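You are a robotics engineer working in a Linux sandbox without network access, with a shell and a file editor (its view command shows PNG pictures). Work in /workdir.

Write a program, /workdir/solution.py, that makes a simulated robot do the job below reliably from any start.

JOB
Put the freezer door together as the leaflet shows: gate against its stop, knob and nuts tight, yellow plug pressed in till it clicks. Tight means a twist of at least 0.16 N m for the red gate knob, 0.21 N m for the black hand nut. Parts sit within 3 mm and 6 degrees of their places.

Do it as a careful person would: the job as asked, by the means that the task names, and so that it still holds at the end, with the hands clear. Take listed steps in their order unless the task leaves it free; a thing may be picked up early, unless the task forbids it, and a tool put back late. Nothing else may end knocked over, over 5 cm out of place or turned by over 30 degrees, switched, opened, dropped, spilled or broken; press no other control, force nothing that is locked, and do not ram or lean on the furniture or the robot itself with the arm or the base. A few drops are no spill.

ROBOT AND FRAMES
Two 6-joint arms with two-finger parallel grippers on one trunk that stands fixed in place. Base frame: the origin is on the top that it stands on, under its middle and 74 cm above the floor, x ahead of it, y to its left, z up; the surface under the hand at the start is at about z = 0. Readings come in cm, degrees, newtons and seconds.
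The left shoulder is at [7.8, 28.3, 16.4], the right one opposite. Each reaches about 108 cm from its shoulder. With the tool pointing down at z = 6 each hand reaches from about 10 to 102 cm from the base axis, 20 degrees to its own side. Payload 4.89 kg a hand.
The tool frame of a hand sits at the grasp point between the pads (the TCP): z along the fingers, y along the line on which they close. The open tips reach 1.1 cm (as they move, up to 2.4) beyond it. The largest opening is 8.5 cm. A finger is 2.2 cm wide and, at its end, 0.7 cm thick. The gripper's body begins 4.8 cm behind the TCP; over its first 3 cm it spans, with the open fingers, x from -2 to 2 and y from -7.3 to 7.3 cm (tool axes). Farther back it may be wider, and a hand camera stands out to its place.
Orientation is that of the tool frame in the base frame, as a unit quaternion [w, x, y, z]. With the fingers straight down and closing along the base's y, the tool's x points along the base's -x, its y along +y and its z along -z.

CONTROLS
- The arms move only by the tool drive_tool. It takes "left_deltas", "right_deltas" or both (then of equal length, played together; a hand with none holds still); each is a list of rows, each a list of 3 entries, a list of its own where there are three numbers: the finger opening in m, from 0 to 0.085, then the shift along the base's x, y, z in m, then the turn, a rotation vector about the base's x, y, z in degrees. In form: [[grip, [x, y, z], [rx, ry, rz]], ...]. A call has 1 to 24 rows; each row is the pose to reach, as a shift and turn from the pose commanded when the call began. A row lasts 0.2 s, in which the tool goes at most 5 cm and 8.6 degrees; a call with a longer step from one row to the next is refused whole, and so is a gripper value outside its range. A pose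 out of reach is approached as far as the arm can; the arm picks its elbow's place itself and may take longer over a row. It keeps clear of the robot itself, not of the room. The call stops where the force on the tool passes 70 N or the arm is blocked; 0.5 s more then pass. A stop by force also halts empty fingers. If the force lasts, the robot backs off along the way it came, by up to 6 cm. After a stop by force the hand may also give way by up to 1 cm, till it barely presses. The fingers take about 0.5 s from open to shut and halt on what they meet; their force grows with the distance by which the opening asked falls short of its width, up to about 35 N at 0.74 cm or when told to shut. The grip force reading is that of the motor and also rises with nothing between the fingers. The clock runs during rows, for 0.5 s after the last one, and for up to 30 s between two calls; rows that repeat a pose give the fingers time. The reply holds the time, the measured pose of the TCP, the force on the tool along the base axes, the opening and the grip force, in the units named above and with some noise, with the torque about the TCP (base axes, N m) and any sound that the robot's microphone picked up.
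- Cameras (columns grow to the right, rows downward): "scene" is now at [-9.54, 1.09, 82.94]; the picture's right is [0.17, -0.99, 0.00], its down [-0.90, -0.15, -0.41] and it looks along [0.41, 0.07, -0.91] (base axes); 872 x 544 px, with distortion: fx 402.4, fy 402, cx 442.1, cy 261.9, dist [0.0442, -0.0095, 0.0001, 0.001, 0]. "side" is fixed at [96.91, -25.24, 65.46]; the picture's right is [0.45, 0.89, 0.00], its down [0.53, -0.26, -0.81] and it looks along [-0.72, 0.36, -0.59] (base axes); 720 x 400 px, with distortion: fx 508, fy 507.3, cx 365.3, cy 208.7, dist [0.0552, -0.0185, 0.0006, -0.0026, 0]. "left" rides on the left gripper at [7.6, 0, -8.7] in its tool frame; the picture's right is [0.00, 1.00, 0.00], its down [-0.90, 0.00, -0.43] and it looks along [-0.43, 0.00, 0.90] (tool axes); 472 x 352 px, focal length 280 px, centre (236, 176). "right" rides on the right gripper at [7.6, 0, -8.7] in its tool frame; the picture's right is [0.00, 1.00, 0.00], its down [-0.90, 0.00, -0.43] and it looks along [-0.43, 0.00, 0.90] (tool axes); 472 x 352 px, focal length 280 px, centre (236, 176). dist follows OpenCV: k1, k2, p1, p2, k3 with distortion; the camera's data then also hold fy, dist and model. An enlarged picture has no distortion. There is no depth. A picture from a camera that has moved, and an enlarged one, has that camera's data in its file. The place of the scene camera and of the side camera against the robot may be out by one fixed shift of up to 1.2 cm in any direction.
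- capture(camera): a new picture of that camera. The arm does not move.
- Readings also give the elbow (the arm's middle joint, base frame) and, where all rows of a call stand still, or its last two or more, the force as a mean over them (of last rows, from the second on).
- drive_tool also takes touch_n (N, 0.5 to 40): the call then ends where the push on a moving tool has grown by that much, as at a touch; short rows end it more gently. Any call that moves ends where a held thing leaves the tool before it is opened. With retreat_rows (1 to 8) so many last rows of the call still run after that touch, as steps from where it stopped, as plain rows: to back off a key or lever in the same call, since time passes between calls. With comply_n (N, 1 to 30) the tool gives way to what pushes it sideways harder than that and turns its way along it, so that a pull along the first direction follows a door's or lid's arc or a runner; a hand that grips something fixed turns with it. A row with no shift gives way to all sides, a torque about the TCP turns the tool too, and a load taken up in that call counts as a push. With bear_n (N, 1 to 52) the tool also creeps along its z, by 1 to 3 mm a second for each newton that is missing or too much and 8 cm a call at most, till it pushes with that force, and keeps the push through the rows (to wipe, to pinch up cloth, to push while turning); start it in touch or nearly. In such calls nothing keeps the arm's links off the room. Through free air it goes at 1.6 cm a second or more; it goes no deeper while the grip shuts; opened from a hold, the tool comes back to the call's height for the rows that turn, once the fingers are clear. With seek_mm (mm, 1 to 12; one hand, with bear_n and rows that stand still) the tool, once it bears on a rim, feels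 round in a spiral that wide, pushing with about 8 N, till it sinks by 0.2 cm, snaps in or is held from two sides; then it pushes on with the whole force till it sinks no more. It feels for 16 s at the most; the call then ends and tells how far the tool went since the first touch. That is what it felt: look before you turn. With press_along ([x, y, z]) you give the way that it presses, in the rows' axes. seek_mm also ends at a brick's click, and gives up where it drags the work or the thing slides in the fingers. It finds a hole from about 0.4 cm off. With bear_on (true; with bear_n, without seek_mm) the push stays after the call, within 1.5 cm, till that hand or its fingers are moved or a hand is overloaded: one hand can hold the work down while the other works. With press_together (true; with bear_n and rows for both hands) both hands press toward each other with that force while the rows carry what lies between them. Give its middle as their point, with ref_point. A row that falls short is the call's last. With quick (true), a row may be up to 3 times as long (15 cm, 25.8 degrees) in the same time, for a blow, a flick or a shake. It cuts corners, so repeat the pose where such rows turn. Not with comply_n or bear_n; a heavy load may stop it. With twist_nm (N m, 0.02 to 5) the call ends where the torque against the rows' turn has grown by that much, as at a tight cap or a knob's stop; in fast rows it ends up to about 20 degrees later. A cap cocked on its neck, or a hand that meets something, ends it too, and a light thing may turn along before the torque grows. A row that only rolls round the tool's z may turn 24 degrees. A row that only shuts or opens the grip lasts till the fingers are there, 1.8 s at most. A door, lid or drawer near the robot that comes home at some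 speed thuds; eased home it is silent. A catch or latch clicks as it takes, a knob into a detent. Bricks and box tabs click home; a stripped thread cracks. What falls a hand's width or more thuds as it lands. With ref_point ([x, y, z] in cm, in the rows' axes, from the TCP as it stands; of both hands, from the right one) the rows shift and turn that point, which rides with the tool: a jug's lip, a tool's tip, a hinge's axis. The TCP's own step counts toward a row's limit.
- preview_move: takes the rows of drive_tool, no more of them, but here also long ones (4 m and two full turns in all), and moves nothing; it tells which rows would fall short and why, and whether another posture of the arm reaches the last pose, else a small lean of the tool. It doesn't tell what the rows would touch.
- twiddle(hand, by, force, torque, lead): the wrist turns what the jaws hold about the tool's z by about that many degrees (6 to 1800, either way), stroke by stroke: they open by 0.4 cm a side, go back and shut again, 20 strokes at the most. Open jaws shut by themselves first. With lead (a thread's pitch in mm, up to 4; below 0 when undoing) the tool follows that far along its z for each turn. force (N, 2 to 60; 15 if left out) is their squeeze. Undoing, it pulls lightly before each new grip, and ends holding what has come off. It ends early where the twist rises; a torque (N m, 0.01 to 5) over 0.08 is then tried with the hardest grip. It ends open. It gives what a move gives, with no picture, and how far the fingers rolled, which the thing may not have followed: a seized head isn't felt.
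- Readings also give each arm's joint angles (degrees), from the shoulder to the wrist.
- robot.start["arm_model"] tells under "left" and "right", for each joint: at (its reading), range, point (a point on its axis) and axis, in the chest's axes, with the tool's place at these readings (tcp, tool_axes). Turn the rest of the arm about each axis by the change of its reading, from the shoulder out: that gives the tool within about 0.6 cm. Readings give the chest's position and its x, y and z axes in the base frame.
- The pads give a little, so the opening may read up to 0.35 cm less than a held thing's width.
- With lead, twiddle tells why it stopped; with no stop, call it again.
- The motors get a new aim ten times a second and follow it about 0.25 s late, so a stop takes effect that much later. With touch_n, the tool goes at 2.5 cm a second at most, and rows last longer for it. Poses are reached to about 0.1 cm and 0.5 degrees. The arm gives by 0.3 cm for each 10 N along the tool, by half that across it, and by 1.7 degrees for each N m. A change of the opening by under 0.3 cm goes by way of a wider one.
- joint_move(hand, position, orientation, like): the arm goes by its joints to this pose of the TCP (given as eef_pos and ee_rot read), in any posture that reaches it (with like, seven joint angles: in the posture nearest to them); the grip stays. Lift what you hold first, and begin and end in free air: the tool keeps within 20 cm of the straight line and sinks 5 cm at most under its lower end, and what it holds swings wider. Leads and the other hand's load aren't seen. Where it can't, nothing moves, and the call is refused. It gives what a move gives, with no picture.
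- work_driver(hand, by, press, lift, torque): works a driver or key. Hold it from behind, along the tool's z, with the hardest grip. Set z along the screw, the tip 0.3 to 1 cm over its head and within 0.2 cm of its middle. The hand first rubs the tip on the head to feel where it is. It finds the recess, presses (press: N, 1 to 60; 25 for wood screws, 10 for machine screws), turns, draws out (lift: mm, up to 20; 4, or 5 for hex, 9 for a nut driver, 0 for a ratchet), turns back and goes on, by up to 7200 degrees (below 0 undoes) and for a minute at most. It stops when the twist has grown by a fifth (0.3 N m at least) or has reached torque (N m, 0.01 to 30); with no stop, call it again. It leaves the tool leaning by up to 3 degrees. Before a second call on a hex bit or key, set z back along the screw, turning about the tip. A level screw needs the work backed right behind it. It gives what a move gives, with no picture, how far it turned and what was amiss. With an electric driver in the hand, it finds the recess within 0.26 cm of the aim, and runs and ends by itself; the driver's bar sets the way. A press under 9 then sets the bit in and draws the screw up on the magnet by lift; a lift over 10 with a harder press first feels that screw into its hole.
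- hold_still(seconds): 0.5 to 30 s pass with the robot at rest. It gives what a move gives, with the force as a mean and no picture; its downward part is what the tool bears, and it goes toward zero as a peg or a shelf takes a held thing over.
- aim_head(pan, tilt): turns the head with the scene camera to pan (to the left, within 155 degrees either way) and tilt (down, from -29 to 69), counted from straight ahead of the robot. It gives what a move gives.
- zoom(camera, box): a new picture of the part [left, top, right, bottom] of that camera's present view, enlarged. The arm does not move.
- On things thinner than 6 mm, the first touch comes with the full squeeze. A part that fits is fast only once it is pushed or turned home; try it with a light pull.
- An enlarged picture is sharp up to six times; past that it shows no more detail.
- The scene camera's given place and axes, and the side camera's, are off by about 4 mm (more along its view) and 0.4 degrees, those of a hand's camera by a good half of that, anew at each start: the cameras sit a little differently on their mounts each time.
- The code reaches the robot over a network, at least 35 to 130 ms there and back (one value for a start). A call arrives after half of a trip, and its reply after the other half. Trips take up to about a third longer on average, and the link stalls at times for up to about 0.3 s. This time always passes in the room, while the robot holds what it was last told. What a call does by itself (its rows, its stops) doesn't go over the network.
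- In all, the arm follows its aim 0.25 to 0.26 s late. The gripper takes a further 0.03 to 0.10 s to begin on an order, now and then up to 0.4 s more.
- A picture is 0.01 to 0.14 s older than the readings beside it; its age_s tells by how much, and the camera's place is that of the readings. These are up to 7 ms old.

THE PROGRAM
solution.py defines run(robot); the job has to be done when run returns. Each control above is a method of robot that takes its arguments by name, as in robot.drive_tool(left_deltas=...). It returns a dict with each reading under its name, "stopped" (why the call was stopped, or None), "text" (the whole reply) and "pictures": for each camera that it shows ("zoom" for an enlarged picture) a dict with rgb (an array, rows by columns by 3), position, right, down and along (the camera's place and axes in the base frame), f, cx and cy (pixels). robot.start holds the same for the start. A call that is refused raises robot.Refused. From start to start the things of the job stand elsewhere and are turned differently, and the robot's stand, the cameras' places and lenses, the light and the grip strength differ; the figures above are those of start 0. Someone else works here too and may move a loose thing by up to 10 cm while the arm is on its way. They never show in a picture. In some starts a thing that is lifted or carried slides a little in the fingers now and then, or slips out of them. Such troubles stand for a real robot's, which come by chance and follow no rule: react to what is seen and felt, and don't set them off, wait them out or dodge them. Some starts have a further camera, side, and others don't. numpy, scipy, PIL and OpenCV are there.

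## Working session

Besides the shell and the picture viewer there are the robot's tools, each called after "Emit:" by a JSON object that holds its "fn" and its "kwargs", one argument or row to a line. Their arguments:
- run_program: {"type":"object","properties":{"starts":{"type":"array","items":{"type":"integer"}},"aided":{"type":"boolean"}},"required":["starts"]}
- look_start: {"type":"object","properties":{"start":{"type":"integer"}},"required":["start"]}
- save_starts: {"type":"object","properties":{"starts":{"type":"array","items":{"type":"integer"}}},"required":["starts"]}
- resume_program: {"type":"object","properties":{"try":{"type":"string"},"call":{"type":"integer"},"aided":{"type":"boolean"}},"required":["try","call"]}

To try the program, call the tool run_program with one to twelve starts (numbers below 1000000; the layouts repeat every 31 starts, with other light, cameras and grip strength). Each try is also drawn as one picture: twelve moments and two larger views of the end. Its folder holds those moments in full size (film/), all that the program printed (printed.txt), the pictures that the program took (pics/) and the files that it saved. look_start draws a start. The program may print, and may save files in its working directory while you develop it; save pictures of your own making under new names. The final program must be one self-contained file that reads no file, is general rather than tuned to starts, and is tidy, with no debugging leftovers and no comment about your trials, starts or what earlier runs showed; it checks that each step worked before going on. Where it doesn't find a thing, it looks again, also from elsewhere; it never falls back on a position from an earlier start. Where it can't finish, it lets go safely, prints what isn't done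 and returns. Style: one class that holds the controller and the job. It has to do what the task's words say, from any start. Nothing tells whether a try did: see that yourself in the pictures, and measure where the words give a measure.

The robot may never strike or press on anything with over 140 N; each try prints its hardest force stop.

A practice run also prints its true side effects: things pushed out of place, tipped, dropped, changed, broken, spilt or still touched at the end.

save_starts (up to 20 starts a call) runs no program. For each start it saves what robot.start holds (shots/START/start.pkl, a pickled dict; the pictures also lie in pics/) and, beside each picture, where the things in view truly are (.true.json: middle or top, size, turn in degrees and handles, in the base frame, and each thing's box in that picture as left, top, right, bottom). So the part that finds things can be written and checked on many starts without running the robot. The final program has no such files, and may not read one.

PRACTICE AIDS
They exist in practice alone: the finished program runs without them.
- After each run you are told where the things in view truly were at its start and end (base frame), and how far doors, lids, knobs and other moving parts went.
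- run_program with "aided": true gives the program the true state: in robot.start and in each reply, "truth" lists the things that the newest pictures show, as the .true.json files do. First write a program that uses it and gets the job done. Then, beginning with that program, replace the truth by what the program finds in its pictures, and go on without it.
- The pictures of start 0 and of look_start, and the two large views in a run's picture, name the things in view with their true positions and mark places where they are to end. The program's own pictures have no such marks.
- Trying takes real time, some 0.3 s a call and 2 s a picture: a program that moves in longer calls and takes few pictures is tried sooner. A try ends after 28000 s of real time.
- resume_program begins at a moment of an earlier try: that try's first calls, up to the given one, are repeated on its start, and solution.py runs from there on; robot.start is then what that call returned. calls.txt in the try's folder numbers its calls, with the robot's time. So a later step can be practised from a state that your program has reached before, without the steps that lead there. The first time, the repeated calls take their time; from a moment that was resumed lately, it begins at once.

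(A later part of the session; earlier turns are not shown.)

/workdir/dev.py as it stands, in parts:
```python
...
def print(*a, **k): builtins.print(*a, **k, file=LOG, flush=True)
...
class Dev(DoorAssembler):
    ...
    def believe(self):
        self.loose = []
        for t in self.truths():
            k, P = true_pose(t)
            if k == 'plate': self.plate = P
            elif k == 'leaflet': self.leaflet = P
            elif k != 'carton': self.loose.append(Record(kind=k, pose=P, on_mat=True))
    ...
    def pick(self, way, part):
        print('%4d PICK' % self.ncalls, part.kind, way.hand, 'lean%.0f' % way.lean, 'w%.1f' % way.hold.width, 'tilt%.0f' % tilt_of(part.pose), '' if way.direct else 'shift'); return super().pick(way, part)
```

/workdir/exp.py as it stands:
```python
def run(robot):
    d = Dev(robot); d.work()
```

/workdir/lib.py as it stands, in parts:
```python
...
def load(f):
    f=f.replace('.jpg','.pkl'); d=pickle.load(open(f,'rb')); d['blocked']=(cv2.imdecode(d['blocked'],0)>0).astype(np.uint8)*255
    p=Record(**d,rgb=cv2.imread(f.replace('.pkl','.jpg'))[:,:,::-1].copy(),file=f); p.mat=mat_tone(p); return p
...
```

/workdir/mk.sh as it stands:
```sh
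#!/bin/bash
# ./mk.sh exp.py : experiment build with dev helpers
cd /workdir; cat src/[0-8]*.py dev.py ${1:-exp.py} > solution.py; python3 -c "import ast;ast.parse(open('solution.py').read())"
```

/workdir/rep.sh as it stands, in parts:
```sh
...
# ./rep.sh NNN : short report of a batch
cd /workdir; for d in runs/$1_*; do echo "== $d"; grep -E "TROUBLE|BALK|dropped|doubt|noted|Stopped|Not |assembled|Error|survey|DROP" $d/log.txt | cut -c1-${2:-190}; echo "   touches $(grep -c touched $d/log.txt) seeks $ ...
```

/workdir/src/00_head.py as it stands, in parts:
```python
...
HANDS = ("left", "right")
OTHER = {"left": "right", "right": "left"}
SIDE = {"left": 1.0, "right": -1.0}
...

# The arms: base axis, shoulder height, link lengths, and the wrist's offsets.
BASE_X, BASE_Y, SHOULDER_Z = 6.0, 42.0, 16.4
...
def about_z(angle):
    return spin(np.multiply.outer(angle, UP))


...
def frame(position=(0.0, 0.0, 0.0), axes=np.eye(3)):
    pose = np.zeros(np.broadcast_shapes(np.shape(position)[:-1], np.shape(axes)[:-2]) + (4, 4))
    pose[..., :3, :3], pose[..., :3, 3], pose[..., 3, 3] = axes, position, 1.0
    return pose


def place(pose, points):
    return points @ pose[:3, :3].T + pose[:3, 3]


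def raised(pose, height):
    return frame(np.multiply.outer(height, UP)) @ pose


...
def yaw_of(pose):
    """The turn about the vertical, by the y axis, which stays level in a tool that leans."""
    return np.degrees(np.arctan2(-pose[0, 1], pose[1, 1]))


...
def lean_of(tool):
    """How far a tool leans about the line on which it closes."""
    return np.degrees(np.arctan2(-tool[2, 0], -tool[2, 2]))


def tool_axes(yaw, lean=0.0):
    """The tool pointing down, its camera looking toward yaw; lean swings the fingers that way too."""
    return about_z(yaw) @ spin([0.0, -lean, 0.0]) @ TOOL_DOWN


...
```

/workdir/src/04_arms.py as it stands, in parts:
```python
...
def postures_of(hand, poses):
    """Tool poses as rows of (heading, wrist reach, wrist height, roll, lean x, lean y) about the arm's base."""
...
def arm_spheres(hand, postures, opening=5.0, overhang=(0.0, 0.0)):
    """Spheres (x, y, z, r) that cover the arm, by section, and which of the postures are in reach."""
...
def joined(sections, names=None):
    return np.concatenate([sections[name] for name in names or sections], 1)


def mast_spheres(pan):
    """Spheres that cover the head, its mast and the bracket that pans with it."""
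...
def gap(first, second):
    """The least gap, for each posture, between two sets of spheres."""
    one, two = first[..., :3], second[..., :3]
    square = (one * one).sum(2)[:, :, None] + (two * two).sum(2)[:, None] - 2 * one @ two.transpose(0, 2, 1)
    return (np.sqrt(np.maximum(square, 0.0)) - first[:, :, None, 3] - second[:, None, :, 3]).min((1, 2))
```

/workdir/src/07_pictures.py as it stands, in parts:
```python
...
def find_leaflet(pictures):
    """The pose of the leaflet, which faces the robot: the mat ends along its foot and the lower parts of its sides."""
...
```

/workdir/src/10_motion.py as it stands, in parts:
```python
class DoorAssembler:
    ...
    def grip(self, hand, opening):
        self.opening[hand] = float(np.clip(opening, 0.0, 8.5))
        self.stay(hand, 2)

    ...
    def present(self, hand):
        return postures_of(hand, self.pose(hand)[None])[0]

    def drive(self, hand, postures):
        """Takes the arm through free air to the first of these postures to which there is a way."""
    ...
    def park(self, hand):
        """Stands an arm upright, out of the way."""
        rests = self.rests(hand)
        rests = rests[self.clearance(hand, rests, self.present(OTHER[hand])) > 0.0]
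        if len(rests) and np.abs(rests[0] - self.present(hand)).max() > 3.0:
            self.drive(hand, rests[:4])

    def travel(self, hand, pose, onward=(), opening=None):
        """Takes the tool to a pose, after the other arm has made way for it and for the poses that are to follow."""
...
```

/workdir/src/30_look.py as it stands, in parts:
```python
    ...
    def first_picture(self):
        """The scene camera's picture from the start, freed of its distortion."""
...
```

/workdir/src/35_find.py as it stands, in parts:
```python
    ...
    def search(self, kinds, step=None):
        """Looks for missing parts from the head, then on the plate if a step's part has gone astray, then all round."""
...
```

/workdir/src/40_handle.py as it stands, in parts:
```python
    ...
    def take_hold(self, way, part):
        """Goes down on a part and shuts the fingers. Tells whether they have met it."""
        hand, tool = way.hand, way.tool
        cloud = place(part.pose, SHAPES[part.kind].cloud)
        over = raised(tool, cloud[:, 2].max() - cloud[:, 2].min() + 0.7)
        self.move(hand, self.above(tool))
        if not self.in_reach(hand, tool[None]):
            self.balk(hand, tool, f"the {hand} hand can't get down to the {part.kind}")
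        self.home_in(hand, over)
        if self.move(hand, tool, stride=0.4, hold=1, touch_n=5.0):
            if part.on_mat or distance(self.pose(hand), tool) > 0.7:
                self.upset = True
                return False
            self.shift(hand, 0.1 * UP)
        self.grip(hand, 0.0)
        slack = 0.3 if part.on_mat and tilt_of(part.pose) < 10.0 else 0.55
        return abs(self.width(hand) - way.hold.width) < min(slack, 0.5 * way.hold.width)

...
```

```bash
cd /workdir && cat > t_body.py <<'EOF'
from lib import *
import re
rows=[]
for d in sorted(glob.glob('runs/02[5-9]_*')+glob.glob('runs/03*_*')):
    try: L=open(d+'/log.txt').read().split('\n')
    except: continue
    P=None
    for i,l in enumerate(L):
        if 'PREVIEW' in l and "robot's body" in l:
            m=re.search(r'short by ([\d.]+) cm and ([\d.]+)',l); b=L[i+1]
            if 'BALK' not in b or 'get down' not in b: print('skip',d,l[:150]); continue
            hand=re.search(r'the (left|right)',b).group(1); p=np.array(re.search(r'\[([^\]]*)\]',b).group(1).split(),float)
            n=int(next(x for x in L[i:] if 'TROUBLE' in x).split()[0])
            if P is None: P=[pickle.load(open(f,'rb')) for f in sorted(glob.glob(d+'/p*.pkl'))]
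            q=[x for x in P if x['call']<=n][-1]; T=q['tools'][hand].copy(); T[:3,3]=p; T=raised(T,float(m.group(1)))
            rows.append((d,hand,T,q['tools'][OTHER[hand]],q['widths'][hand],float(m.group(1)),l[l.find('it does'):][:60]))
pickle.dump(rows,open('body.pkl','wb'))
for d,h,T,O,w,s,txt in rows:
    arm=arm_spheres(h,postures_of(h,T[None]))[0]; base=np.array([BASE_X,-BASE_Y*SIDE[h],0]); loc=place(inv(T),base)
    oth=arm_spheres(OTHER[h],postures_of(OTHER[h],O[None]))[0]
    print(d[5:],h[0],T[:3,3],'short',s,'r%.1f'%norm(T[:2,3]-base[:2]),'base in tool',loc[:2],'lean%.0f'%lean_of(T),'w%.1f'%w,{k:round(float(gap(v,oth['shoulder'][:,:5])[0]),1) for k,v in arm.items() if k in('hand','wrist','fingers')},'mast%.1f'%gap(joined(arm),mast_spheres(0.))[0],txt[25:])
EOF
./py t_body.py
```

```text
skip runs/027_start13    PREVIEW left hand would fall short: row 1 (row 1: the arm would meet the robot's body; short by 5.5 cm and 0.0 degrees; no clear posture reaches th
skip runs/027_start18    PREVIEW right hand would fall short: row 1 (row 1: the arm would meet the robot's body; short by 1.9 cm and 0.0 degrees; no clear posture reaches t
skip runs/027_start18    PREVIEW left hand would fall short: row 1 (row 1: the arm would meet the robot's body; short by 2.3 cm and 0.0 degrees; no clear posture reaches th
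skip runs/027_start18    PREVIEW left hand would fall short: row 1 (row 1: the arm would meet the robot's body; short by 1.4 cm and 0.0 degrees; no clear posture reaches th
skip runs/027_start18    PREVIEW right hand would fall short: row 1 (row 1: the arm would meet the robot's body; short by 1.9 cm and 0.0 degrees; no clear posture reaches t
skip runs/027_start18    PREVIEW left hand would fall short: row 1 (row 1: the arm would meet the robot's body; short by 2.2 cm and 0.0 degrees; no clear posture reaches th
028_start18 l [  7.11 -27.93   4.81] short 2.2 r14.1 base in tool [13.41 -4.37] lean-0 w8.5 {'wrist': 6.8, 'hand': -0.7, 'fingers': 5.4} mast6.7 ned by [-13.0, -8.0, 0.0] degrees a
028_start18 r [14.86 30.03  5.04] short 1.9 r14.9 base in tool [-5.95 13.65] lean-0 w8.5 {'wrist': 7.9, 'hand': 2.3, 'fingers': 4.4} mast5.6 ned by [-11.0, 11.0, 0.0] degrees a
028_start7 r [ 3.95 28.09  5.09] short 1.1 r14.1 base in tool [ -1.22 -14.  ] lean0 w8.5 {'wrist': 6.9, 'hand': 0.8, 'fingers': 3.4} mast6.8 ned by [11.0, 10.0, 0.0] degrees ab
031_start13 l [  9.66 -28.26   3.36] short 0.4 r14.2 base in tool [ -9.66 -10.42] lean0 w3.6 {'wrist': 6.1, 'hand': 3.3, 'fingers': 3.9} mast5.9 ned by [-8.0, 13.0, 0.0] degrees ab
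031_start13 l [ 18.95 -46.5    9.51] short 5.5 r13.7 base in tool [  3.53 -13.51] lean35 w5.7 {'wrist': 13.1, 'hand': 2.8, 'fingers': 3.8} mast5.3 
031_start13 l [ 19.2  -46.73   8.41] short 4.4 r14.0 base in tool [ -2.45 -10.86] lean35 w5.7 {'wrist': 15.3, 'hand': 5.2, 'fingers': 4.6} mast6.2 
031_start13 l [ 19.28 -46.7    8.51] short 4.5 r14.1 base in tool [ 2.45 10.86] lean-35 w5.7 {'wrist': 15.4, 'hand': 5.3, 'fingers': 4.7} mast6.2 
031_start18 r [14.93 29.96  4.64] short 1.5 r15.0 base in tool [ 8.92 12.04] lean-0 w4.6 {'wrist': 7.7, 'hand': 3.4, 'fingers': 4.8} mast5.5 ned by [-11.0, 11.0, 0.0] degrees a
031_start18 r [14.88 29.94  4.74] short 1.6 r15.0 base in tool [ -8.95 -12.03] lean-0 w4.6 {'wrist': 7.7, 'hand': 3.3, 'fingers': 4.8} mast5.5 ned by [15.0, 0.0, 0.0] degrees abo
031_start18 l [  7.09 -27.93   4.71] short 2.1 r14.1 base in tool [-8.36 11.38] lean-0 w3.6 {'wrist': 6.7, 'hand': 2.5, 'fingers': 3.9} mast6.6 ned by [-3.0, -15.0, 0.0] degrees a
031_start18 l [  7.09 -27.95   5.01] short 2.4 r14.1 base in tool [  8.45 -11.3 ] lean-0 w3.6 {'wrist': 6.8, 'hand': 2.5, 'fingers': 4.0} mast6.7 ned by [-13.0, -8.0, 0.0] degrees a
031_start2 r [ 3.61 26.82  4.86] short 1.9 r15.4 base in tool [-5.95 14.13] lean0 w3.6 {'wrist': 7.9, 'hand': 2.8, 'fingers': 4.8} mast7.6 ned by [8.0, 13.0, 0.0] degrees abo
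031_start2 r [ 3.62 26.77  4.66] short 1.7 r15.4 base in tool [  5.95 -14.23] lean0 w3.6 {'wrist': 7.7, 'hand': 2.8, 'fingers': 4.8} mast7.4 ned by [15.0, 4.0, 0.0] degrees abo
```

```bash
cd /workdir && cat > t_body2.py <<'EOF'
from lib import *
rows=pickle.load(open('body.pkl','rb'))
for d,h,T,O,w,s,txt in rows:
    q=postures_of(h,T[None]); arm=arm_spheres(h,q)[0]; m=np.array([1,SIDE[h],1,1])
    U,F,Wr=arm['upper arm'][0]*m,arm['forearm'][0]*m,arm['wrist'][0]*m
    e=U[-1,:3]-U[0,:3]; pitch=np.degrees(np.arctan2(e[2],norm(e[:2])))
    print(d[5:],h[0],'head%.0f reach%.0f wz%.1f'%(q[0,0]*SIDE[h],q[0,1],q[0,2]),'pitch%.1f'%pitch,'U0',U[0,:3].round(1),'elb',U[-1,:3].round(1),'F',F[4,:3].round(1),F[-1,:3].round(1),'w3',Wr[-1,:3].round(1),{k:round(float(gap(v,mast_spheres(0.))[0]),1) for k,v in arm.items() if k in('upper arm','forearm','wrist')})
st=pickle.load(open('shots/0/start.pkl','rb')); print(st['arm_model']['left']); print(st['text'][:1500])
EOF
./py t_body2.py
```

```text
028_start18 l head-78 reach69 wz29.0 pitch52.8 U0 [-7.5 39.1 16.4] elb [-2.2 14.  50.3] F [10.6 16.7 50.3] [ 17.4 -15.5  29. ] w3 [  7.3 -28.9  29. ] {'upper arm': 7.7, 'forearm': 6.7, 'wrist': 12.6}
028_start18 r head-72 reach71 wz29.2 pitch49.8 U0 [-7.1 37.8 16.4] elb [ 1.2 11.7 48.9] F [13.7 15.7 48.9] [ 24.  -16.7  29.3] w3 [ 15.2 -31.   29.2] {'upper arm': 6.8, 'forearm': 5.6, 'wrist': 18.3}
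028_start7 r head-81 reach69 wz29.3 pitch52.8 U0 [-7.6 39.7 16.4] elb [-3.4 14.4 50.3] F [ 9.5 16.6 50.3] [ 14.9 -16.1  29.3] w3 [  4.2 -29.   29.3] {'upper arm': 7.7, 'forearm': 6.8, 'wrist': 11.8}
031_start13 l head-76 reach69 wz27.6 pitch51.3 U0 [-7.4 38.7 16.4] elb [-1.  12.9 49.6] F [11.7 16.  49.6] [ 19.6 -15.4  27.5] w3 [  9.9 -29.2  27.6] {'upper arm': 6.9, 'forearm': 5.9, 'wrist': 13.9}
031_start13 l head-66 reach78 wz29.4 pitch38.4 U0 [-6.6 36.3 16.4] elb [ 7.1  6.  42.8] F [19.  11.3 42.8] [ 33.4 -20.8  25.5] w3 [ 26.  -35.2  29.8] {'upper arm': 6.7, 'forearm': 5.3, 'wrist': 26.6}
031_start13 l head-64 reach84 wz28.2 pitch30.8 U0 [-6.4 35.9 16.4] elb [ 9.7  3.1 38.1] F [21.5  8.9 38.1] [ 38.1 -25.   27.6] w3 [ 31.6 -40.4  28.2] {'upper arm': 6.8, 'forearm': 6.2, 'wrist': 33.5}
031_start13 l head-64 reach84 wz28.3 pitch30.8 U0 [-6.4 35.9 16.4] elb [ 9.7  3.1 38.1] F [21.5  8.9 38.1] [ 38.2 -25.   27.8] w3 [ 31.6 -40.5  28.4] {'upper arm': 6.8, 'forearm': 6.2, 'wrist': 33.6}
031_start18 r head-72 reach71 wz28.8 pitch49.5 U0 [-7.1 37.8 16.4] elb [ 1.3 11.5 48.7] F [13.8 15.5 48.7] [ 24.1 -16.6  28.9] w3 [ 15.4 -31.   28.8] {'upper arm': 6.7, 'forearm': 5.5, 'wrist': 18.3}
031_start18 r head-72 reach71 wz28.9 pitch49.6 U0 [-7.2 37.8 16.4] elb [ 1.2 11.6 48.8] F [13.7 15.5 48.8] [ 23.9 -16.7  29. ] w3 [ 15.2 -31.   28.9] {'upper arm': 6.7, 'forearm': 5.5, 'wrist': 18.2}
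031_start18 l head-78 reach69 wz28.9 pitch52.7 U0 [-7.5 39.1 16.4] elb [-2.2 13.9 50.2] F [10.6 16.6 50.2] [ 17.5 -15.6  28.9] w3 [  7.3 -29.   28.9] {'upper arm': 7.6, 'forearm': 6.6, 'wrist': 12.7}
031_start18 l head-78 reach69 wz29.2 pitch52.8 U0 [-7.5 39.1 16.4] elb [-2.1 14.  50.3] F [10.7 16.7 50.3] [ 17.6 -15.6  29.3] w3 [  7.5 -29.   29.2] {'upper arm': 7.7, 'forearm': 6.7, 'wrist': 12.9}
031_start2 r head-81 reach67 wz29.1 pitch54.2 U0 [-7.6 39.8 16.4] elb [-3.6 15.2 50.9] F [ 9.3 17.3 50.9] [ 14.5 -14.8  29. ] w3 [  3.7 -27.7  29.1] {'upper arm': 8.4, 'forearm': 7.6, 'wrist': 10.3}
031_start2 r head-81 reach68 wz28.9 pitch53.9 U0 [-7.6 39.8 16.4] elb [-3.6 15.1 50.8] F [ 9.3 17.2 50.8] [ 14.6 -14.9  28.9] w3 [  3.8 -27.8  28.9] {'upper arm': 8.3, 'forearm': 7.4, 'wrist': 10.5}
{'at': [-7.44, 1.68, 0.0, 97.02, 98.69, 90.0, -7.43], 'range': [[-170.0, 170.0], [-95.0, 112.0], [0.0, 0.0], [2.0, 164.0], [-66.0, 273.0], [-170.0, 170.0], [-175.0, 175.0]], 'point': [[6.0, 42.0, 0.0], [7.79, 28.32, 0.0], [7.79, 28.32, 0.0], [7.32, 41.47, 42.49], [45.75, 46.48, 36.56], [47.39, 33.89, 36.56], [57.31, 35.18, 26.56]], 'axis': [[0.0, 0.0, -1.0], [-0.1294, 0.9916, 0.0], [0.0, 0.0, 0.0], [-0.1294, 0.9916, 0.0], [0.1294, -0.9916, 0.0], [0.9916, 0.1294, -0.0001], [0.0001, 0.0001, 1.0]], 'slides': [False, False, False, False, False, False, False], 'tcp': [57.3, 35.18, 12.35], 'tool_axes': [[-1.0, 0.0, 0.0001], [0.0, 1.0, -0.0001], [-0.0001, -0.0001, -1.0]]}
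time_s: 0.0
left_eef_pos: [57.31, 35.18, 28.75]
left_ee_rot: [0.0, 0.0, 1.0, 0.0]
left_force: [1.2, -0.6, -0.1]
left_moment: [0.04, -0.02, 0.0]
left_gripper_width: 8.53
left_gripper_force: 0.0
left_joint angles: [-7.4, 1.7, 0.0, 97.0, 98.7, 90.0, -7.4]
left_elbow: [7.36, 41.51, 58.72]
right_eef_pos: [54.87, -11.72, 35.13]
right_ee_rot: [0.0, 0.0, 1.0, 0.0]
right_force: [-0.9, 0.7, -0.1]
right_moment: [0.0, -0.03, -0.02]
right_gripper_width: 8.53
right_gripper_force: 0.1
right_joint angles: [18.3, 9.1, 0.0, 79.5, 88.6, 90.0, 18.3]
right_elbow: [12.07, -39.19, 58.44]
chest position: [-0.0, 0.01, 16.4]
chest axes: [[1.0, 0.0, 0.0], [0.0, 1.0, 0.0], [0.0, 0.0, 1.0]]
head pan, tilt: [9.6, 65.5]
```

```bash
cd /workdir && cat > exp_probe.py <<'EOF'

def run(robot):
    d = Dev(robot); d.believe(); d.first = d.first_picture(); d.leaflet = find_leaflet([d.first]); d.ends = np.array([-65., 66.])
    for h in HANDS: d.park(h)
    h = 'right'; out = []
    def probe(x, y, yaw, lean=0.0, zs=np.arange(22., -1.1, -1.25)):
        poses = np.array([frame([x + 14, y - 4, 22.], tool_axes(yaw, lean))] + [frame([x, y, z], tool_axes(yaw, lean)) for z in zs])
        r = robot.preview_move(right_deltas=d.rows(h, poses))['text']
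        m = re.search(r'fall short: row ([0-9, ]*)\((.*)', r)
        if not m: return ' .  ', r
        rows = [int(a) for a in m.group(1).replace(',', ' ').split()]
        return '%3.0f%s' % (zs[max(rows[0] - 2, 0)], 'B' if "robot's body" in r else 'A' if 'other arm' in r else '?'), r
    for heading in (0., 90.):
        d.park(h)
        d.drive('left', np.array([[heading, 28, 92, 0, 0, 0.]]))
        d.travel(h, frame([28, 15, 22.], tool_axes(90.)))
        print('left at', d.present('left'), 'right', d.present(h), 'pan', d.state['head pan, tilt'])
        for yaw in (90.,) if heading else (90., 0.):
            print('yaw', yaw); ys = np.arange(10., 56., 3.); print('    ', *['%4.0f' % y for y in ys])
            for x in np.arange(0., 31., 3.):
                res = [probe(x, y, yaw) if np.hypot(x - 6, y - 42) > 10 else ('  # ', '') for y in ys]
                out += [(heading, yaw, x, y, r[1]) for y, r in zip(ys, res)]
                print('%4.0f' % x, *[r[0] for r in res])
    pickle.dump(out, open('probe.pkl', 'wb'))
EOF
./mk.sh exp_probe.py && ./py lint.py
```

```text
{'hand_picture', 'trace', 'assemble', 'pick', '__init__', 'call', 'survey', 'balk', 'scene_picture'}
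DoorAssembler clash set() undefined set()
Dev clash set() undefined set()
{'plate', 'load', 'loose', 'leaflet'}
unknown set() unused {'run'}
```

Emit:
{"fn": "run_program", "kwargs": {
  "starts": [0],
  "aided": true
}}

```text
start 0: the program ran to its end; ended at 64 s after 440 calls; force stops 0; side effects: none; picture: runs/032_start0/film.png
truly, at the start (base frame, cm): round steel door plate middle [32.1, 15.8, 4.0], turned -87.0 degrees; red port seal middle [7.3, 22.4, 0.8], turned -99.0 degrees; white slide gate middle [23.0, 38.2, 1.8], turned 171.0 degrees; pressure bar middle [12.8, -28.2, 0.6], turned -139.0 degrees; gate spring middle [15.5, -2.8, 1.0], turned -152.0 degrees; gate spring middle [15.4, 4.8, 1.0], turned 130.0 degrees; steel chute middle [38.2, 42.6, 2.5], turned 39.0 degrees; steel filler neck middle [40.5, -4.5, 2.4], turned 56.0 degrees; black hand nut middle [29.4, -8.4, 0.9], turned -106.0 degrees; black hand nut middle [34.8, -21.7, 0.9], turned 70.0 degrees; red gate knob middle [35.5, 34.7, 1.5], turned -7.0 degrees; yellow filler plug middle [44.4, -17.2, 1.4], turned -42.0 degrees; door leaflet middle [64.5, 14.0, 13.3], turned -90.0 degrees; glove carton middle [68.0, 61.0, 6.0], turned -95.0 degrees
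truly, at the end (base frame, cm): round steel door plate middle [32.1, 15.8, 4.0], turned -87.0 degrees; red port seal middle [7.3, 22.4, 0.8], turned -99.0 degrees; white slide gate middle [23.0, 38.2, 1.8], turned 171.0 degrees; pressure bar middle [12.8, -28.2, 0.6], turned -139.0 degrees; gate spring middle [15.5, -2.8, 1.0], turned -152.0 degrees; gate spring middle [15.4, 4.8, 1.0], turned 130.0 degrees; steel chute middle [38.2, 42.6, 2.5], turned 39.0 degrees; steel filler neck middle [40.5, -4.5, 2.4], turned 56.0 degrees; black hand nut middle [29.4, -8.4, 0.9], turned -106.0 degrees; black hand nut middle [34.8, -21.7, 0.9], turned 70.0 degrees; red gate knob middle [35.5, 34.7, 1.5], turned -7.0 degrees; yellow filler plug middle [44.4, -17.2, 1.4], turned -42.0 degrees; door leaflet middle [64.5, 14.0, 13.3], turned -90.0 degrees
```

```bash
cd /workdir && cat runs/032_start0/log.txt | cut -c1-200; python3 -c "
import pickle
o=pickle.load(open('runs/032_start0/probe.pkl','rb'))
for a in o[:176:9]: print(a[:4],a[4][:260])"
```

```text
left at [ 0.64 27.48 91.74 -0.76 -0.12 -0.34] right [56.17 59.35 46.46 33.66 -0.16 -0.2 ] pan [9.6, 65.5]
yaw 90.0
       10   13   16   19   22   25   28   31   34   37   40   43   46   49   52   55
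   0  16B  16B  22A  22A  22A  22A  22A  22A   #    #    #    #    #    #   22A  22A
   3   6B   7B  22A  22A  22A  22A  22A  22A   #    #    #    #    #    #   22?  22?
   6  .    .    22A  22A  22A  22A  22A  22A   #    #    #    #    #    #    #   22?
   9  .    .    17A  22A  22A  22A  22A  22A   #    #    #    #    #    #   22?  22?
  12  .    .    14A  22A  22A  22A  22A  22A   #    #    #    #    #    #   22?  22?
  15  .    .    .    20A  22A  22A  22A  22A  22A  22A   #    #    #   22?  22?  22?
  18  .    .    .    .    21A  22A  22A  22A  21A  22A  22A  22A  22?  22?  22?  22?
  21  .    .    .    .    .    17A  17A  16A   3B  16A  17A  16A  22?  22?  22?  22?
  24  .    .    .    .    .    .    .    .    .    .    .    .    22?  22?  22?  22?
  27  .    .    .    .    .    .    .    .    .    .    .    22?  22?  22?  22?  22?
  30  .    .    .    .    .    .    .    .    .    .    .    22?  22?  22?  22?  22?
yaw 0.0
       10   13   16   19   22   25   28   31   34   37   40   43   46   49   52   55
   0  16B  17A  22A  22A  22A  22A  22A  22A   #    #    #    #    #    #   22?  22?
   3   6B  21A  22A  22A  22A  22A  22A  22A   #    #    #    #    #    #   22?  22?
   6  .    21A  22A  22A  22A  22A  22A  22A   #    #    #    #    #    #    #   22?
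   9  .    21A  22A  22A  22A  22A  22A  22A   #    #    #    #    #    #   22?  22?
  12  .    .    21A  22A  22A  22A  22A  22A   #    #    #    #    #    #   22?  22?
  15  .    .    .    17A  22A  22A  22A  22A  22A  22A   #    #    #   22?  22?  22?
  18  .    .    .    12A  18A  22A  22A  22A  17A  16A  17A  16A  22?  22?  22?  22?
  21  .    .    .    .    14A  17A  17A  16A  12A  14A  14A  14A  22?  22?  22?  22?
  24  .    .    .    .    .     6A   7A   6A  .    .     6A   6A  22?  22?  22?  22?
  27  .    .    .    .    .    .    .    .    .    .    .    22?  22?  22?  22?  22?
  30  .    .    .    .    .    .    .    .    .    .    .    22?  22?  22?  22?  22?
left at [89.62 28.02 92.3   0.46 -0.08  0.08] right [56.42 59.88 46.43 33.17 -0.29  0.29] pan [9.6, 65.5]
yaw 90.0
       10   13   16   19   22   25   28   31   34   37   40   43   46   49   52   55
   0  16B  16B  13B  .    .    .    .    10A   #    #    #    #    #    #   22A  22A
   3   6B   7B   2B  .    .    .    .    14A   #    #    #    #    #    #   22A  22A
   6  .    .    .    .    .    .    .    14A   #    #    #    #    #    #    #   22A
   9  .    .    .    .    .    .    .    14A   #    #    #    #    #    #   22A  22A
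  12  .    .    .    .    .    .    .    14A   #    #    #    #    #    #   22A  22A
  15  .    .    .    .    .    .    .    22A  22A  22A   #    #    #   22A  22A  22A
  18  .    .    .    .    .    .    14A  22A  22A  22A  22A  22A  22A  22A  22A  22A
  21  .    .    .    .    .    .    14A  22A  22A  22A  22A  22A  22A  22A  22A  22A
  24  .    .    .    .    .    .    13A  22A  22A  22A  22A  22A  22?  22?  22?  22?
  27  .    .    .    .    .    .    .    22A  22A  22A  22A  22?  22?  22?  22?  22?
  30  .    .    .    .    .    .    .    .    22A  22A  22A  22?  22?  22?  22?  22?
(0.0, 90.0, np.float64(0.0), np.float64(10.0)) right hand would fall short: row 7, 8, 9, 10, 11, 12, 13, 14, 15, 16, 17, 18, 19, 20 (row 7: the arm would meet the robot's body; short by 1.0 cm and 0.0 degrees; no clear posture reaches the last pose from here; it does with the tool turned by [-21.0, -21.0, 
(0.0, 90.0, np.float64(0.0), np.float64(37.0)) 
(0.0, 90.0, np.float64(3.0), np.float64(16.0)) right hand would fall short: row 2, 5, 6, 7, 8, 9, 10, 11, 12, 13, 14, 15, 16, 17, 18, 19, 20 (row 2: the arm would meet the other arm; short by 2.1 cm and 0.0 degrees; no clear posture reaches the last pose from here; it does with the tool turned by [11.0, 11
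(0.0, 90.0, np.float64(3.0), np.float64(43.0)) 
(0.0, 90.0, np.float64(6.0), np.float64(22.0)) right hand would fall short: row 2, 3, 4, 5, 6, 7, 8, 9, 10, 11, 12, 13, 14, 15, 16, 17, 18, 19, 20 (row 2: the arm would meet the other arm; short by 9.3 cm and 0.0 degrees; no clear posture reaches the last pose from here)
(0.0, 90.0, np.float64(6.0), np.float64(49.0)) 
(0.0, 90.0, np.float64(9.0), np.float64(28.0)) right hand would fall short: row 2, 3, 4, 5, 6, 7, 8, 9, 10, 11, 12, 13, 14, 15, 16, 17, 18, 19, 20 (row 2: the arm would meet the other arm; short by 11.2 cm and 0.0 degrees; no clear posture reaches the last pose from here)
(0.0, 90.0, np.float64(9.0), np.float64(55.0)) right hand would fall short: row 1, 2, 3, 4, 5, 6, 7, 8, 9, 10, 11, 12, 13, 14, 15, 16, 17, 18, 19, 20 (row 1: joint 3 at its end (1 is at the shoulder); short by 7.7 cm and 0.0 degrees; no clear posture reaches the last pose from here)
(0.0, 90.0, np.float64(12.0), np.float64(34.0)) 
(0.0, 90.0, np.float64(15.0), np.float64(13.0)) every row is in reach
(0.0, 90.0, np.float64(15.0), np.float64(40.0)) 
(0.0, 90.0, np.float64(18.0), np.float64(19.0)) every row is in reach
(0.0, 90.0, np.float64(18.0), np.float64(46.0)) right hand would fall short: row 1, 2, 3, 4, 5, 6, 7, 8, 9, 10, 11, 12, 13, 14, 15, 16, 17, 18, 19, 20 (row 1: joint 3 at its end (1 is at the shoulder); short by 0.6 cm and 0.0 degrees; no clear posture reaches the last pose from here)
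(0.0, 90.0, np.float64(21.0), np.float64(25.0)) right hand would fall short: row 6, 7, 8, 9, 10, 11, 12, 13, 14, 15, 16, 17, 18, 19, 20 (row 6: the arm would meet the other arm; short by 0.6 cm and 0.0 degrees; another posture of the arm reaches the last pose)
(0.0, 90.0, np.float64(21.0), np.float64(52.0)) right hand would fall short: row 1, 2, 3, 4, 5, 6, 7, 8, 9, 10, 11, 12, 13, 14, 15, 16, 17, 18, 19, 20 (row 1: joint 3 at its end (1 is at the shoulder); short by 7.2 cm and 0.0 degrees; no clear posture reaches the last pose from here)
(0.0, 90.0, np.float64(24.0), np.float64(31.0)) every row is in reach
(0.0, 90.0, np.float64(27.0), np.float64(10.0)) every row is in reach
(0.0, 90.0, np.float64(27.0), np.float64(37.0)) every row is in reach
(0.0, 90.0, np.float64(30.0), np.float64(16.0)) every row is in reach
(0.0, 90.0, np.float64(30.0), np.float64(43.0)) right hand would fall short: row 1, 2, 3 (row 1: joint 3 at its end (1 is at the shoulder); short by 2.2 cm and 0.0 degrees; another posture of the arm reaches the last pose)
```

```bash
cd /workdir && cat > t_body2.py <<'EOF'
from lib import *
rows=pickle.load(open('body.pkl','rb'))
for d,h,T,O,w,s,txt in rows:
    o=OTHER[h]; q=postures_of(o,O[None])[0]; m=np.array([1,SIDE[o],1]); n=int(d.split('start')[1])
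    st=pickle.load(open(f'shots/{n}/start.pkl','rb'))
    loc=about_z(-q[0])@(T[:3,3]-[BASE_X,BASE_Y*SIDE[o],0])*m
    print(d[5:],h[0],T[:3,3]*m,'short',s,'other',(q[:3]*[SIDE[o],1,1]).round(),'in its frame',loc.round(1),'pan',st['head pan, tilt'][0]*SIDE[o],'yaw%.0f'%(yaw_of(T)*SIDE[o]), 'roll%.0f'%postures_of(h,T[None])[0,3])
o=pickle.load(open('runs/032_start0/probe.pkl','rb'))
for a in o:
    if 'body' in a[4]: print(a[:2],float(a[2]),float(a[3]),a[4][a[4].find('('):][:200])
EOF
./py t_body2.py
```

```text
028_start18 l [ 7.11 27.93  4.81] short 2.2 other [-60.  28.  92.] in its frame [12.7 -6.1  4.8] pan -24.3 yaw-67 roll145
028_start18 r [14.86 30.03  5.04] short 1.9 other [-52.  49.  49.] in its frame [14.9 -0.3  5. ] pan 24.3 yaw60 roll-12
028_start7 r [ 3.95 28.09  5.09] short 1.1 other [-60.  28.  92.] in its frame [11.  -8.7  5.1] pan 13.7 yaw167 roll86
031_start13 l [ 9.66 28.26  3.36] short 0.4 other [-80.  28.  92.] in its frame [14.2  1.2  3.4] pan 12.5 yaw58 roll18
031_start13 l [18.95 46.5   9.51] short 5.5 other [-60.  28.  92.] in its frame [ 2.6 13.5  9.5] pan 12.5 yaw119 roll-53
031_start13 l [19.2  46.73  8.41] short 4.4 other [-60.  28.  92.] in its frame [ 2.5 13.8  8.4] pan 12.5 yaw149 roll-85
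031_start13 l [19.28 46.7   8.51] short 4.5 other [-60.  28.  92.] in its frame [ 2.6 13.8  8.5] pan 12.5 yaw-31 roll95
031_start18 r [14.93 29.96  4.64] short 1.5 other [-90.  28.  92.] in its frame [12.1  8.9  4.6] pan 24.3 yaw-0 roll-72
031_start18 r [14.88 29.94  4.74] short 1.6 other [-90.  28.  92.] in its frame [12.1  8.9  4.7] pan 24.3 yaw180 roll107
031_start18 l [ 7.09 27.93  4.71] short 2.1 other [-70.  16.  96.] in its frame [13.6 -3.9  4.7] pan -24.3 yaw148 roll-70
031_start18 l [ 7.09 27.95  5.01] short 2.4 other [-110.   28.   92.] in its frame [12.8  5.8  5. ] pan -24.3 yaw-33 roll110
031_start2 r [ 3.61 26.82  4.86] short 1.9 other [60. 16. 96.] in its frame [-14.4  -5.5   4.9] pan 18.2 yaw14 roll-67
031_start2 r [ 3.62 26.77  4.66] short 1.7 other [70. 16. 96.] in its frame [-15.1  -3.1   4.7] pan 18.2 yaw-166 roll113
(0.0, 90.0) 0.0 10.0 (row 7: the arm would meet the robot's body; short by 1.0 cm and 0.0 degrees; no clear posture reaches the last pose from here; it does with the tool turned by [-21.0, -21.0, 0.0] degrees about the ba
(0.0, 90.0) 0.0 13.0 (row 7: the arm would meet the robot's body; short by 1.2 cm and 0.0 degrees; no clear posture reaches the last pose from here; it does with the tool turned by [0.0, 15.0, 0.0] degrees about the base 
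(0.0, 90.0) 3.0 10.0 (row 15: the arm would meet the robot's body; short by 1.3 cm and 0.0 degrees; no clear posture reaches the last pose from here; it does with the tool turned by [-11.0, 11.0, 0.0] degrees about the ba
(0.0, 90.0) 3.0 13.0 (row 14: the arm would meet the robot's body; short by 0.8 cm and 0.0 degrees; no clear posture reaches the last pose from here; it does with the tool turned by [0.0, 15.0, 0.0] degrees about the base
(0.0, 90.0) 21.0 34.0 (row 17: the arm would meet the robot's body; short by 0.5 cm and 0.0 degrees; no clear posture reaches the last pose from here; it does with the tool turned by [-11.0, 11.0, 0.0] degrees about the ba
(0.0, 0.0) 0.0 10.0 (row 7: the arm would meet the robot's body; short by 1.4 cm and 0.0 degrees; no clear posture reaches the last pose from here)
(0.0, 0.0) 3.0 10.0 (row 15: the arm would meet the robot's body; short by 1.4 cm and 0.0 degrees; no clear posture reaches the last pose from here)
(90.0, 90.0) 0.0 10.0 (row 7: the arm would meet the robot's body; short by 0.8 cm and 0.0 degrees; no clear posture reaches the last pose from here; it does with the tool turned by [-21.0, -21.0, 0.0] degrees about the ba
(90.0, 90.0) 0.0 13.0 (row 7: the arm would meet the robot's body; short by 1.1 cm and 0.0 degrees; no clear posture reaches the last pose from here; it does with the tool turned by [-15.0, 0.0, 0.0] degrees about the base
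(90.0, 90.0) 0.0 16.0 (row 9: the arm would meet the robot's body; short by 0.3 cm and 0.0 degrees; no clear posture reaches the last pose from here; it does with the tool turned by [-11.0, -11.0, 0.0] degrees about the ba
(90.0, 90.0) 3.0 10.0 (row 15: the arm would meet the robot's body; short by 1.0 cm and 0.0 degrees; no clear posture reaches the last pose from here; it does with the tool turned by [-15.0, 0.0, 0.0] degrees about the bas
(90.0, 90.0) 3.0 13.0 (row 14: the arm would meet the robot's body; short by 0.5 cm and 0.0 degrees; no clear posture reaches the last pose from here; it does with the tool turned by [-15.0, 0.0, 0.0] degrees about the bas
(90.0, 90.0) 3.0 16.0 (row 18: the arm would meet the robot's body; short by 1.0 cm and 0.0 degrees; no clear posture reaches the last pose from here; it does with the tool turned by [-11.0, -11.0, 0.0] degrees about the b
```

```bash
cd /workdir && cat > exp_probe.py <<'EOF'

def run(robot):
    d = Dev(robot); d.believe(); d.first = d.first_picture(); d.leaflet = find_leaflet([d.first]); d.ends = np.array([-65., 66.])
    for h in HANDS: d.park(h)
    h = 'right'; out = []
    def probe(x, y, yaw, lean=0.0, zs=np.arange(11., 0.9, -.6)):
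        poses = np.array([frame([x + 12, y - 12, 14.], tool_axes(yaw, lean)), frame([x, y - 10, 11.], tool_axes(yaw, lean))] + [frame([x, y, z], tool_axes(yaw, lean)) for z in zs])
        r = robot.preview_move(right_deltas=d.rows(h, poses))['text']
        m = re.search(r'fall short: row ([0-9, ]*)\((.*)', r)
        if not m: return '  .  ', r
        rows = [int(a) for a in m.group(1).replace(',', ' ').split()]
        return '%4.1f%s' % (zs[max(rows[0] - 3, 0)], 'B' if "robot's body" in r else 'A' if 'other arm' in r else '?'), r
    d.park(h)
    d.drive('left', np.array([[-100, 28, 92, 0, 0, 0.]]))
    d.travel(h, frame([28, 10, 22.], tool_axes(90.)))
    print('left at', d.present('left'), 'right', d.present(h), 'pan', d.state['head pan, tilt'])
    for opening, az, lean in ((3.6, 15., 0.), (8.5, 15., 0.), (3.6, 50., 0.), (3.6, 15., 25.)):
        d.grip(h, opening)
        print('opening', opening, az, lean); rs = np.arange(11., 19., 1.); print('    ', *['%5.0f' % y for y in rs])
        for yaw in np.arange(-90., 91., 22.5):
            res = [probe(6 + r * np.sin(np.radians(az)), 42 - r * np.cos(np.radians(az)), 90 + az + yaw, lean) for r in rs]
            print('%4.0f' % yaw, *[r[0] for r in res])
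EOF
./mk.sh exp_probe.py && ./py lint.py >/dev/null
```

```text
(no output)
```

Emit:
{"fn": "run_program", "kwargs": {
  "starts": [0],
  "aided": true
}}

```text
start 0: the program ran to its end; ended at 45 s after 300 calls; force stops 0; side effects: none; picture: runs/033_start0/film.png
truly, at the start (base frame, cm): round steel door plate middle [32.1, 15.8, 4.0], turned -87.0 degrees; red port seal middle [7.3, 22.4, 0.8], turned -99.0 degrees; white slide gate middle [23.0, 38.2, 1.8], turned 171.0 degrees; pressure bar middle [12.8, -28.2, 0.6], turned -139.0 degrees; gate spring middle [15.5, -2.8, 1.0], turned -152.0 degrees; gate spring middle [15.4, 4.8, 1.0], turned 130.0 degrees; steel chute middle [38.2, 42.6, 2.5], turned 39.0 degrees; steel filler neck middle [40.5, -4.5, 2.4], turned 56.0 degrees; black hand nut middle [29.4, -8.4, 0.9], turned -106.0 degrees; black hand nut middle [34.8, -21.7, 0.9], turned 70.0 degrees; red gate knob middle [35.5, 34.7, 1.5], turned -7.0 degrees; yellow filler plug middle [44.4, -17.2, 1.4], turned -42.0 degrees; door leaflet middle [64.5, 14.0, 13.3], turned -90.0 degrees; glove carton middle [68.0, 61.0, 6.0], turned -95.0 degrees
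truly, at the end (base frame, cm): round steel door plate middle [32.1, 15.8, 4.0], turned -87.0 degrees; red port seal middle [7.3, 22.4, 0.8], turned -99.0 degrees; white slide gate middle [23.0, 38.2, 1.8], turned 171.0 degrees; pressure bar middle [12.8, -28.2, 0.6], turned -139.0 degrees; gate spring middle [15.5, -2.8, 1.0], turned -152.0 degrees; gate spring middle [15.4, 4.8, 1.0], turned 130.0 degrees; steel chute middle [38.2, 42.6, 2.5], turned 39.0 degrees; steel filler neck middle [40.5, -4.5, 2.4], turned 56.0 degrees; black hand nut middle [29.4, -8.4, 0.9], turned -106.0 degrees; black hand nut middle [34.8, -21.7, 0.9], turned 70.0 degrees; red gate knob middle [35.5, 34.7, 1.5], turned -7.0 degrees; yellow filler plug middle [44.4, -17.2, 1.4], turned -42.0 degrees; door leaflet middle [64.5, 14.0, 13.3], turned -90.0 degrees
```

```bash
cd /workdir && cat runs/033_start0/log.txt | cut -c1-200
```

```text
left at [-100.55   28.05   91.98    0.57   -0.18    0.15] right [53.26 54.78 46.45 36.74 -0.11  0.02] pan [9.6, 65.5]
opening 3.6 15.0 0.0
        11    12    13    14    15    16    17    18
 -90 11.0A 11.0A 11.0A 11.0A  4.4B  1.4B   .     .  
 -68 11.0A 11.0A 11.0A 11.0A  2.0B   .     .     .  
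 -45 11.0A 11.0A  9.2A  3.8B   .     .     .     .  
 -22 11.0A 11.0A 10.4A   .     .     .     .     .  
   0 11.0A 11.0A  9.8A   .     .     .     .     .  
  22 11.0A 11.0A 10.4A   .     .     .     .     .  
  45 11.0A 11.0A  5.6B  5.0B  2.0B   .     .     .  
  68 11.0A 11.0A 11.0A 11.0A  4.4B  1.4B   .     .  
  90 11.0A 11.0A 11.0A 11.0A  8.0A  2.0B   .     .  
opening 8.5 15.0 0.0
        11    12    13    14    15    16    17    18
 -90 11.0A 11.0A 11.0A 11.0A 11.0A  3.8B  3.8B   .  
 -68 11.0A 11.0A 11.0A 11.0A 11.0A  3.8B   .     .  
 -45 11.0A 11.0A 11.0A  7.4B  3.8B   .     .     .  
 -22 11.0A 11.0A 10.4A   .     .     .     .     .  
   0 11.0A 11.0A  9.8A   .     .     .     .     .  
  22 11.0A 11.0A 10.4A   .     .     .     .     .  
  45 11.0A 11.0A  8.0B  8.0B  3.8B   .     .     .  
  68 11.0A 11.0A 11.0A 11.0A 11.0A  4.4B  3.8B   .  
  90 11.0A 11.0A 11.0A 11.0A 11.0A  4.4B  3.8B   .  
opening 3.6 50.0 0.0
        11    12    13    14    15    16    17    18
 -90 11.0A 11.0A 11.0A 11.0A  5.0B  2.6B   .     .  
 -68 11.0A 11.0A 11.0A 10.4A  5.0B  2.6B   .     .  
 -45 11.0A 11.0A  9.2B  5.0B  2.0B   .     .     .  
 -22 11.0A 11.0A  9.2A   .     .     .     .     .  
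   0 11.0A 11.0A  8.6A   .     .     .     .     .  
  22 11.0A 11.0A  9.2A   .     .     .     .     .  
  45 11.0A 11.0A  4.4B   .     .     .     .     .  
  68 11.0A 11.0A 11.0A 10.4A  4.4B   .     .     .  
  90 11.0A 11.0A 11.0A 10.4A  5.0B  2.6B   .     .  
opening 3.6 15.0 25.0
        11    12    13    14    15    16    17    18
 -90 11.0A 11.0A 11.0B 11.0B 11.0B 11.0B 11.0B 11.0B
 -68 11.0B 11.0B 11.0B 11.0B 11.0B 11.0B 11.0B 11.0B
 -45 11.0B 11.0B 11.0B   .     .     .     .     .  
 -22  9.2B  7.4B   .     .     .     .     .     .  
   0  9.2B  8.6B   .     .     .     .     .     .  
  22  9.8B  9.2B   .     .     .     .     .     .  
  45  9.8B  9.2B  8.6B   .     .     .     .     .  
  68 11.0A 11.0A  8.6B  5.0B  2.6B   .     .     .  
  90 11.0A 11.0A 11.0A 11.0A  5.6B  2.6B   .     .  
```

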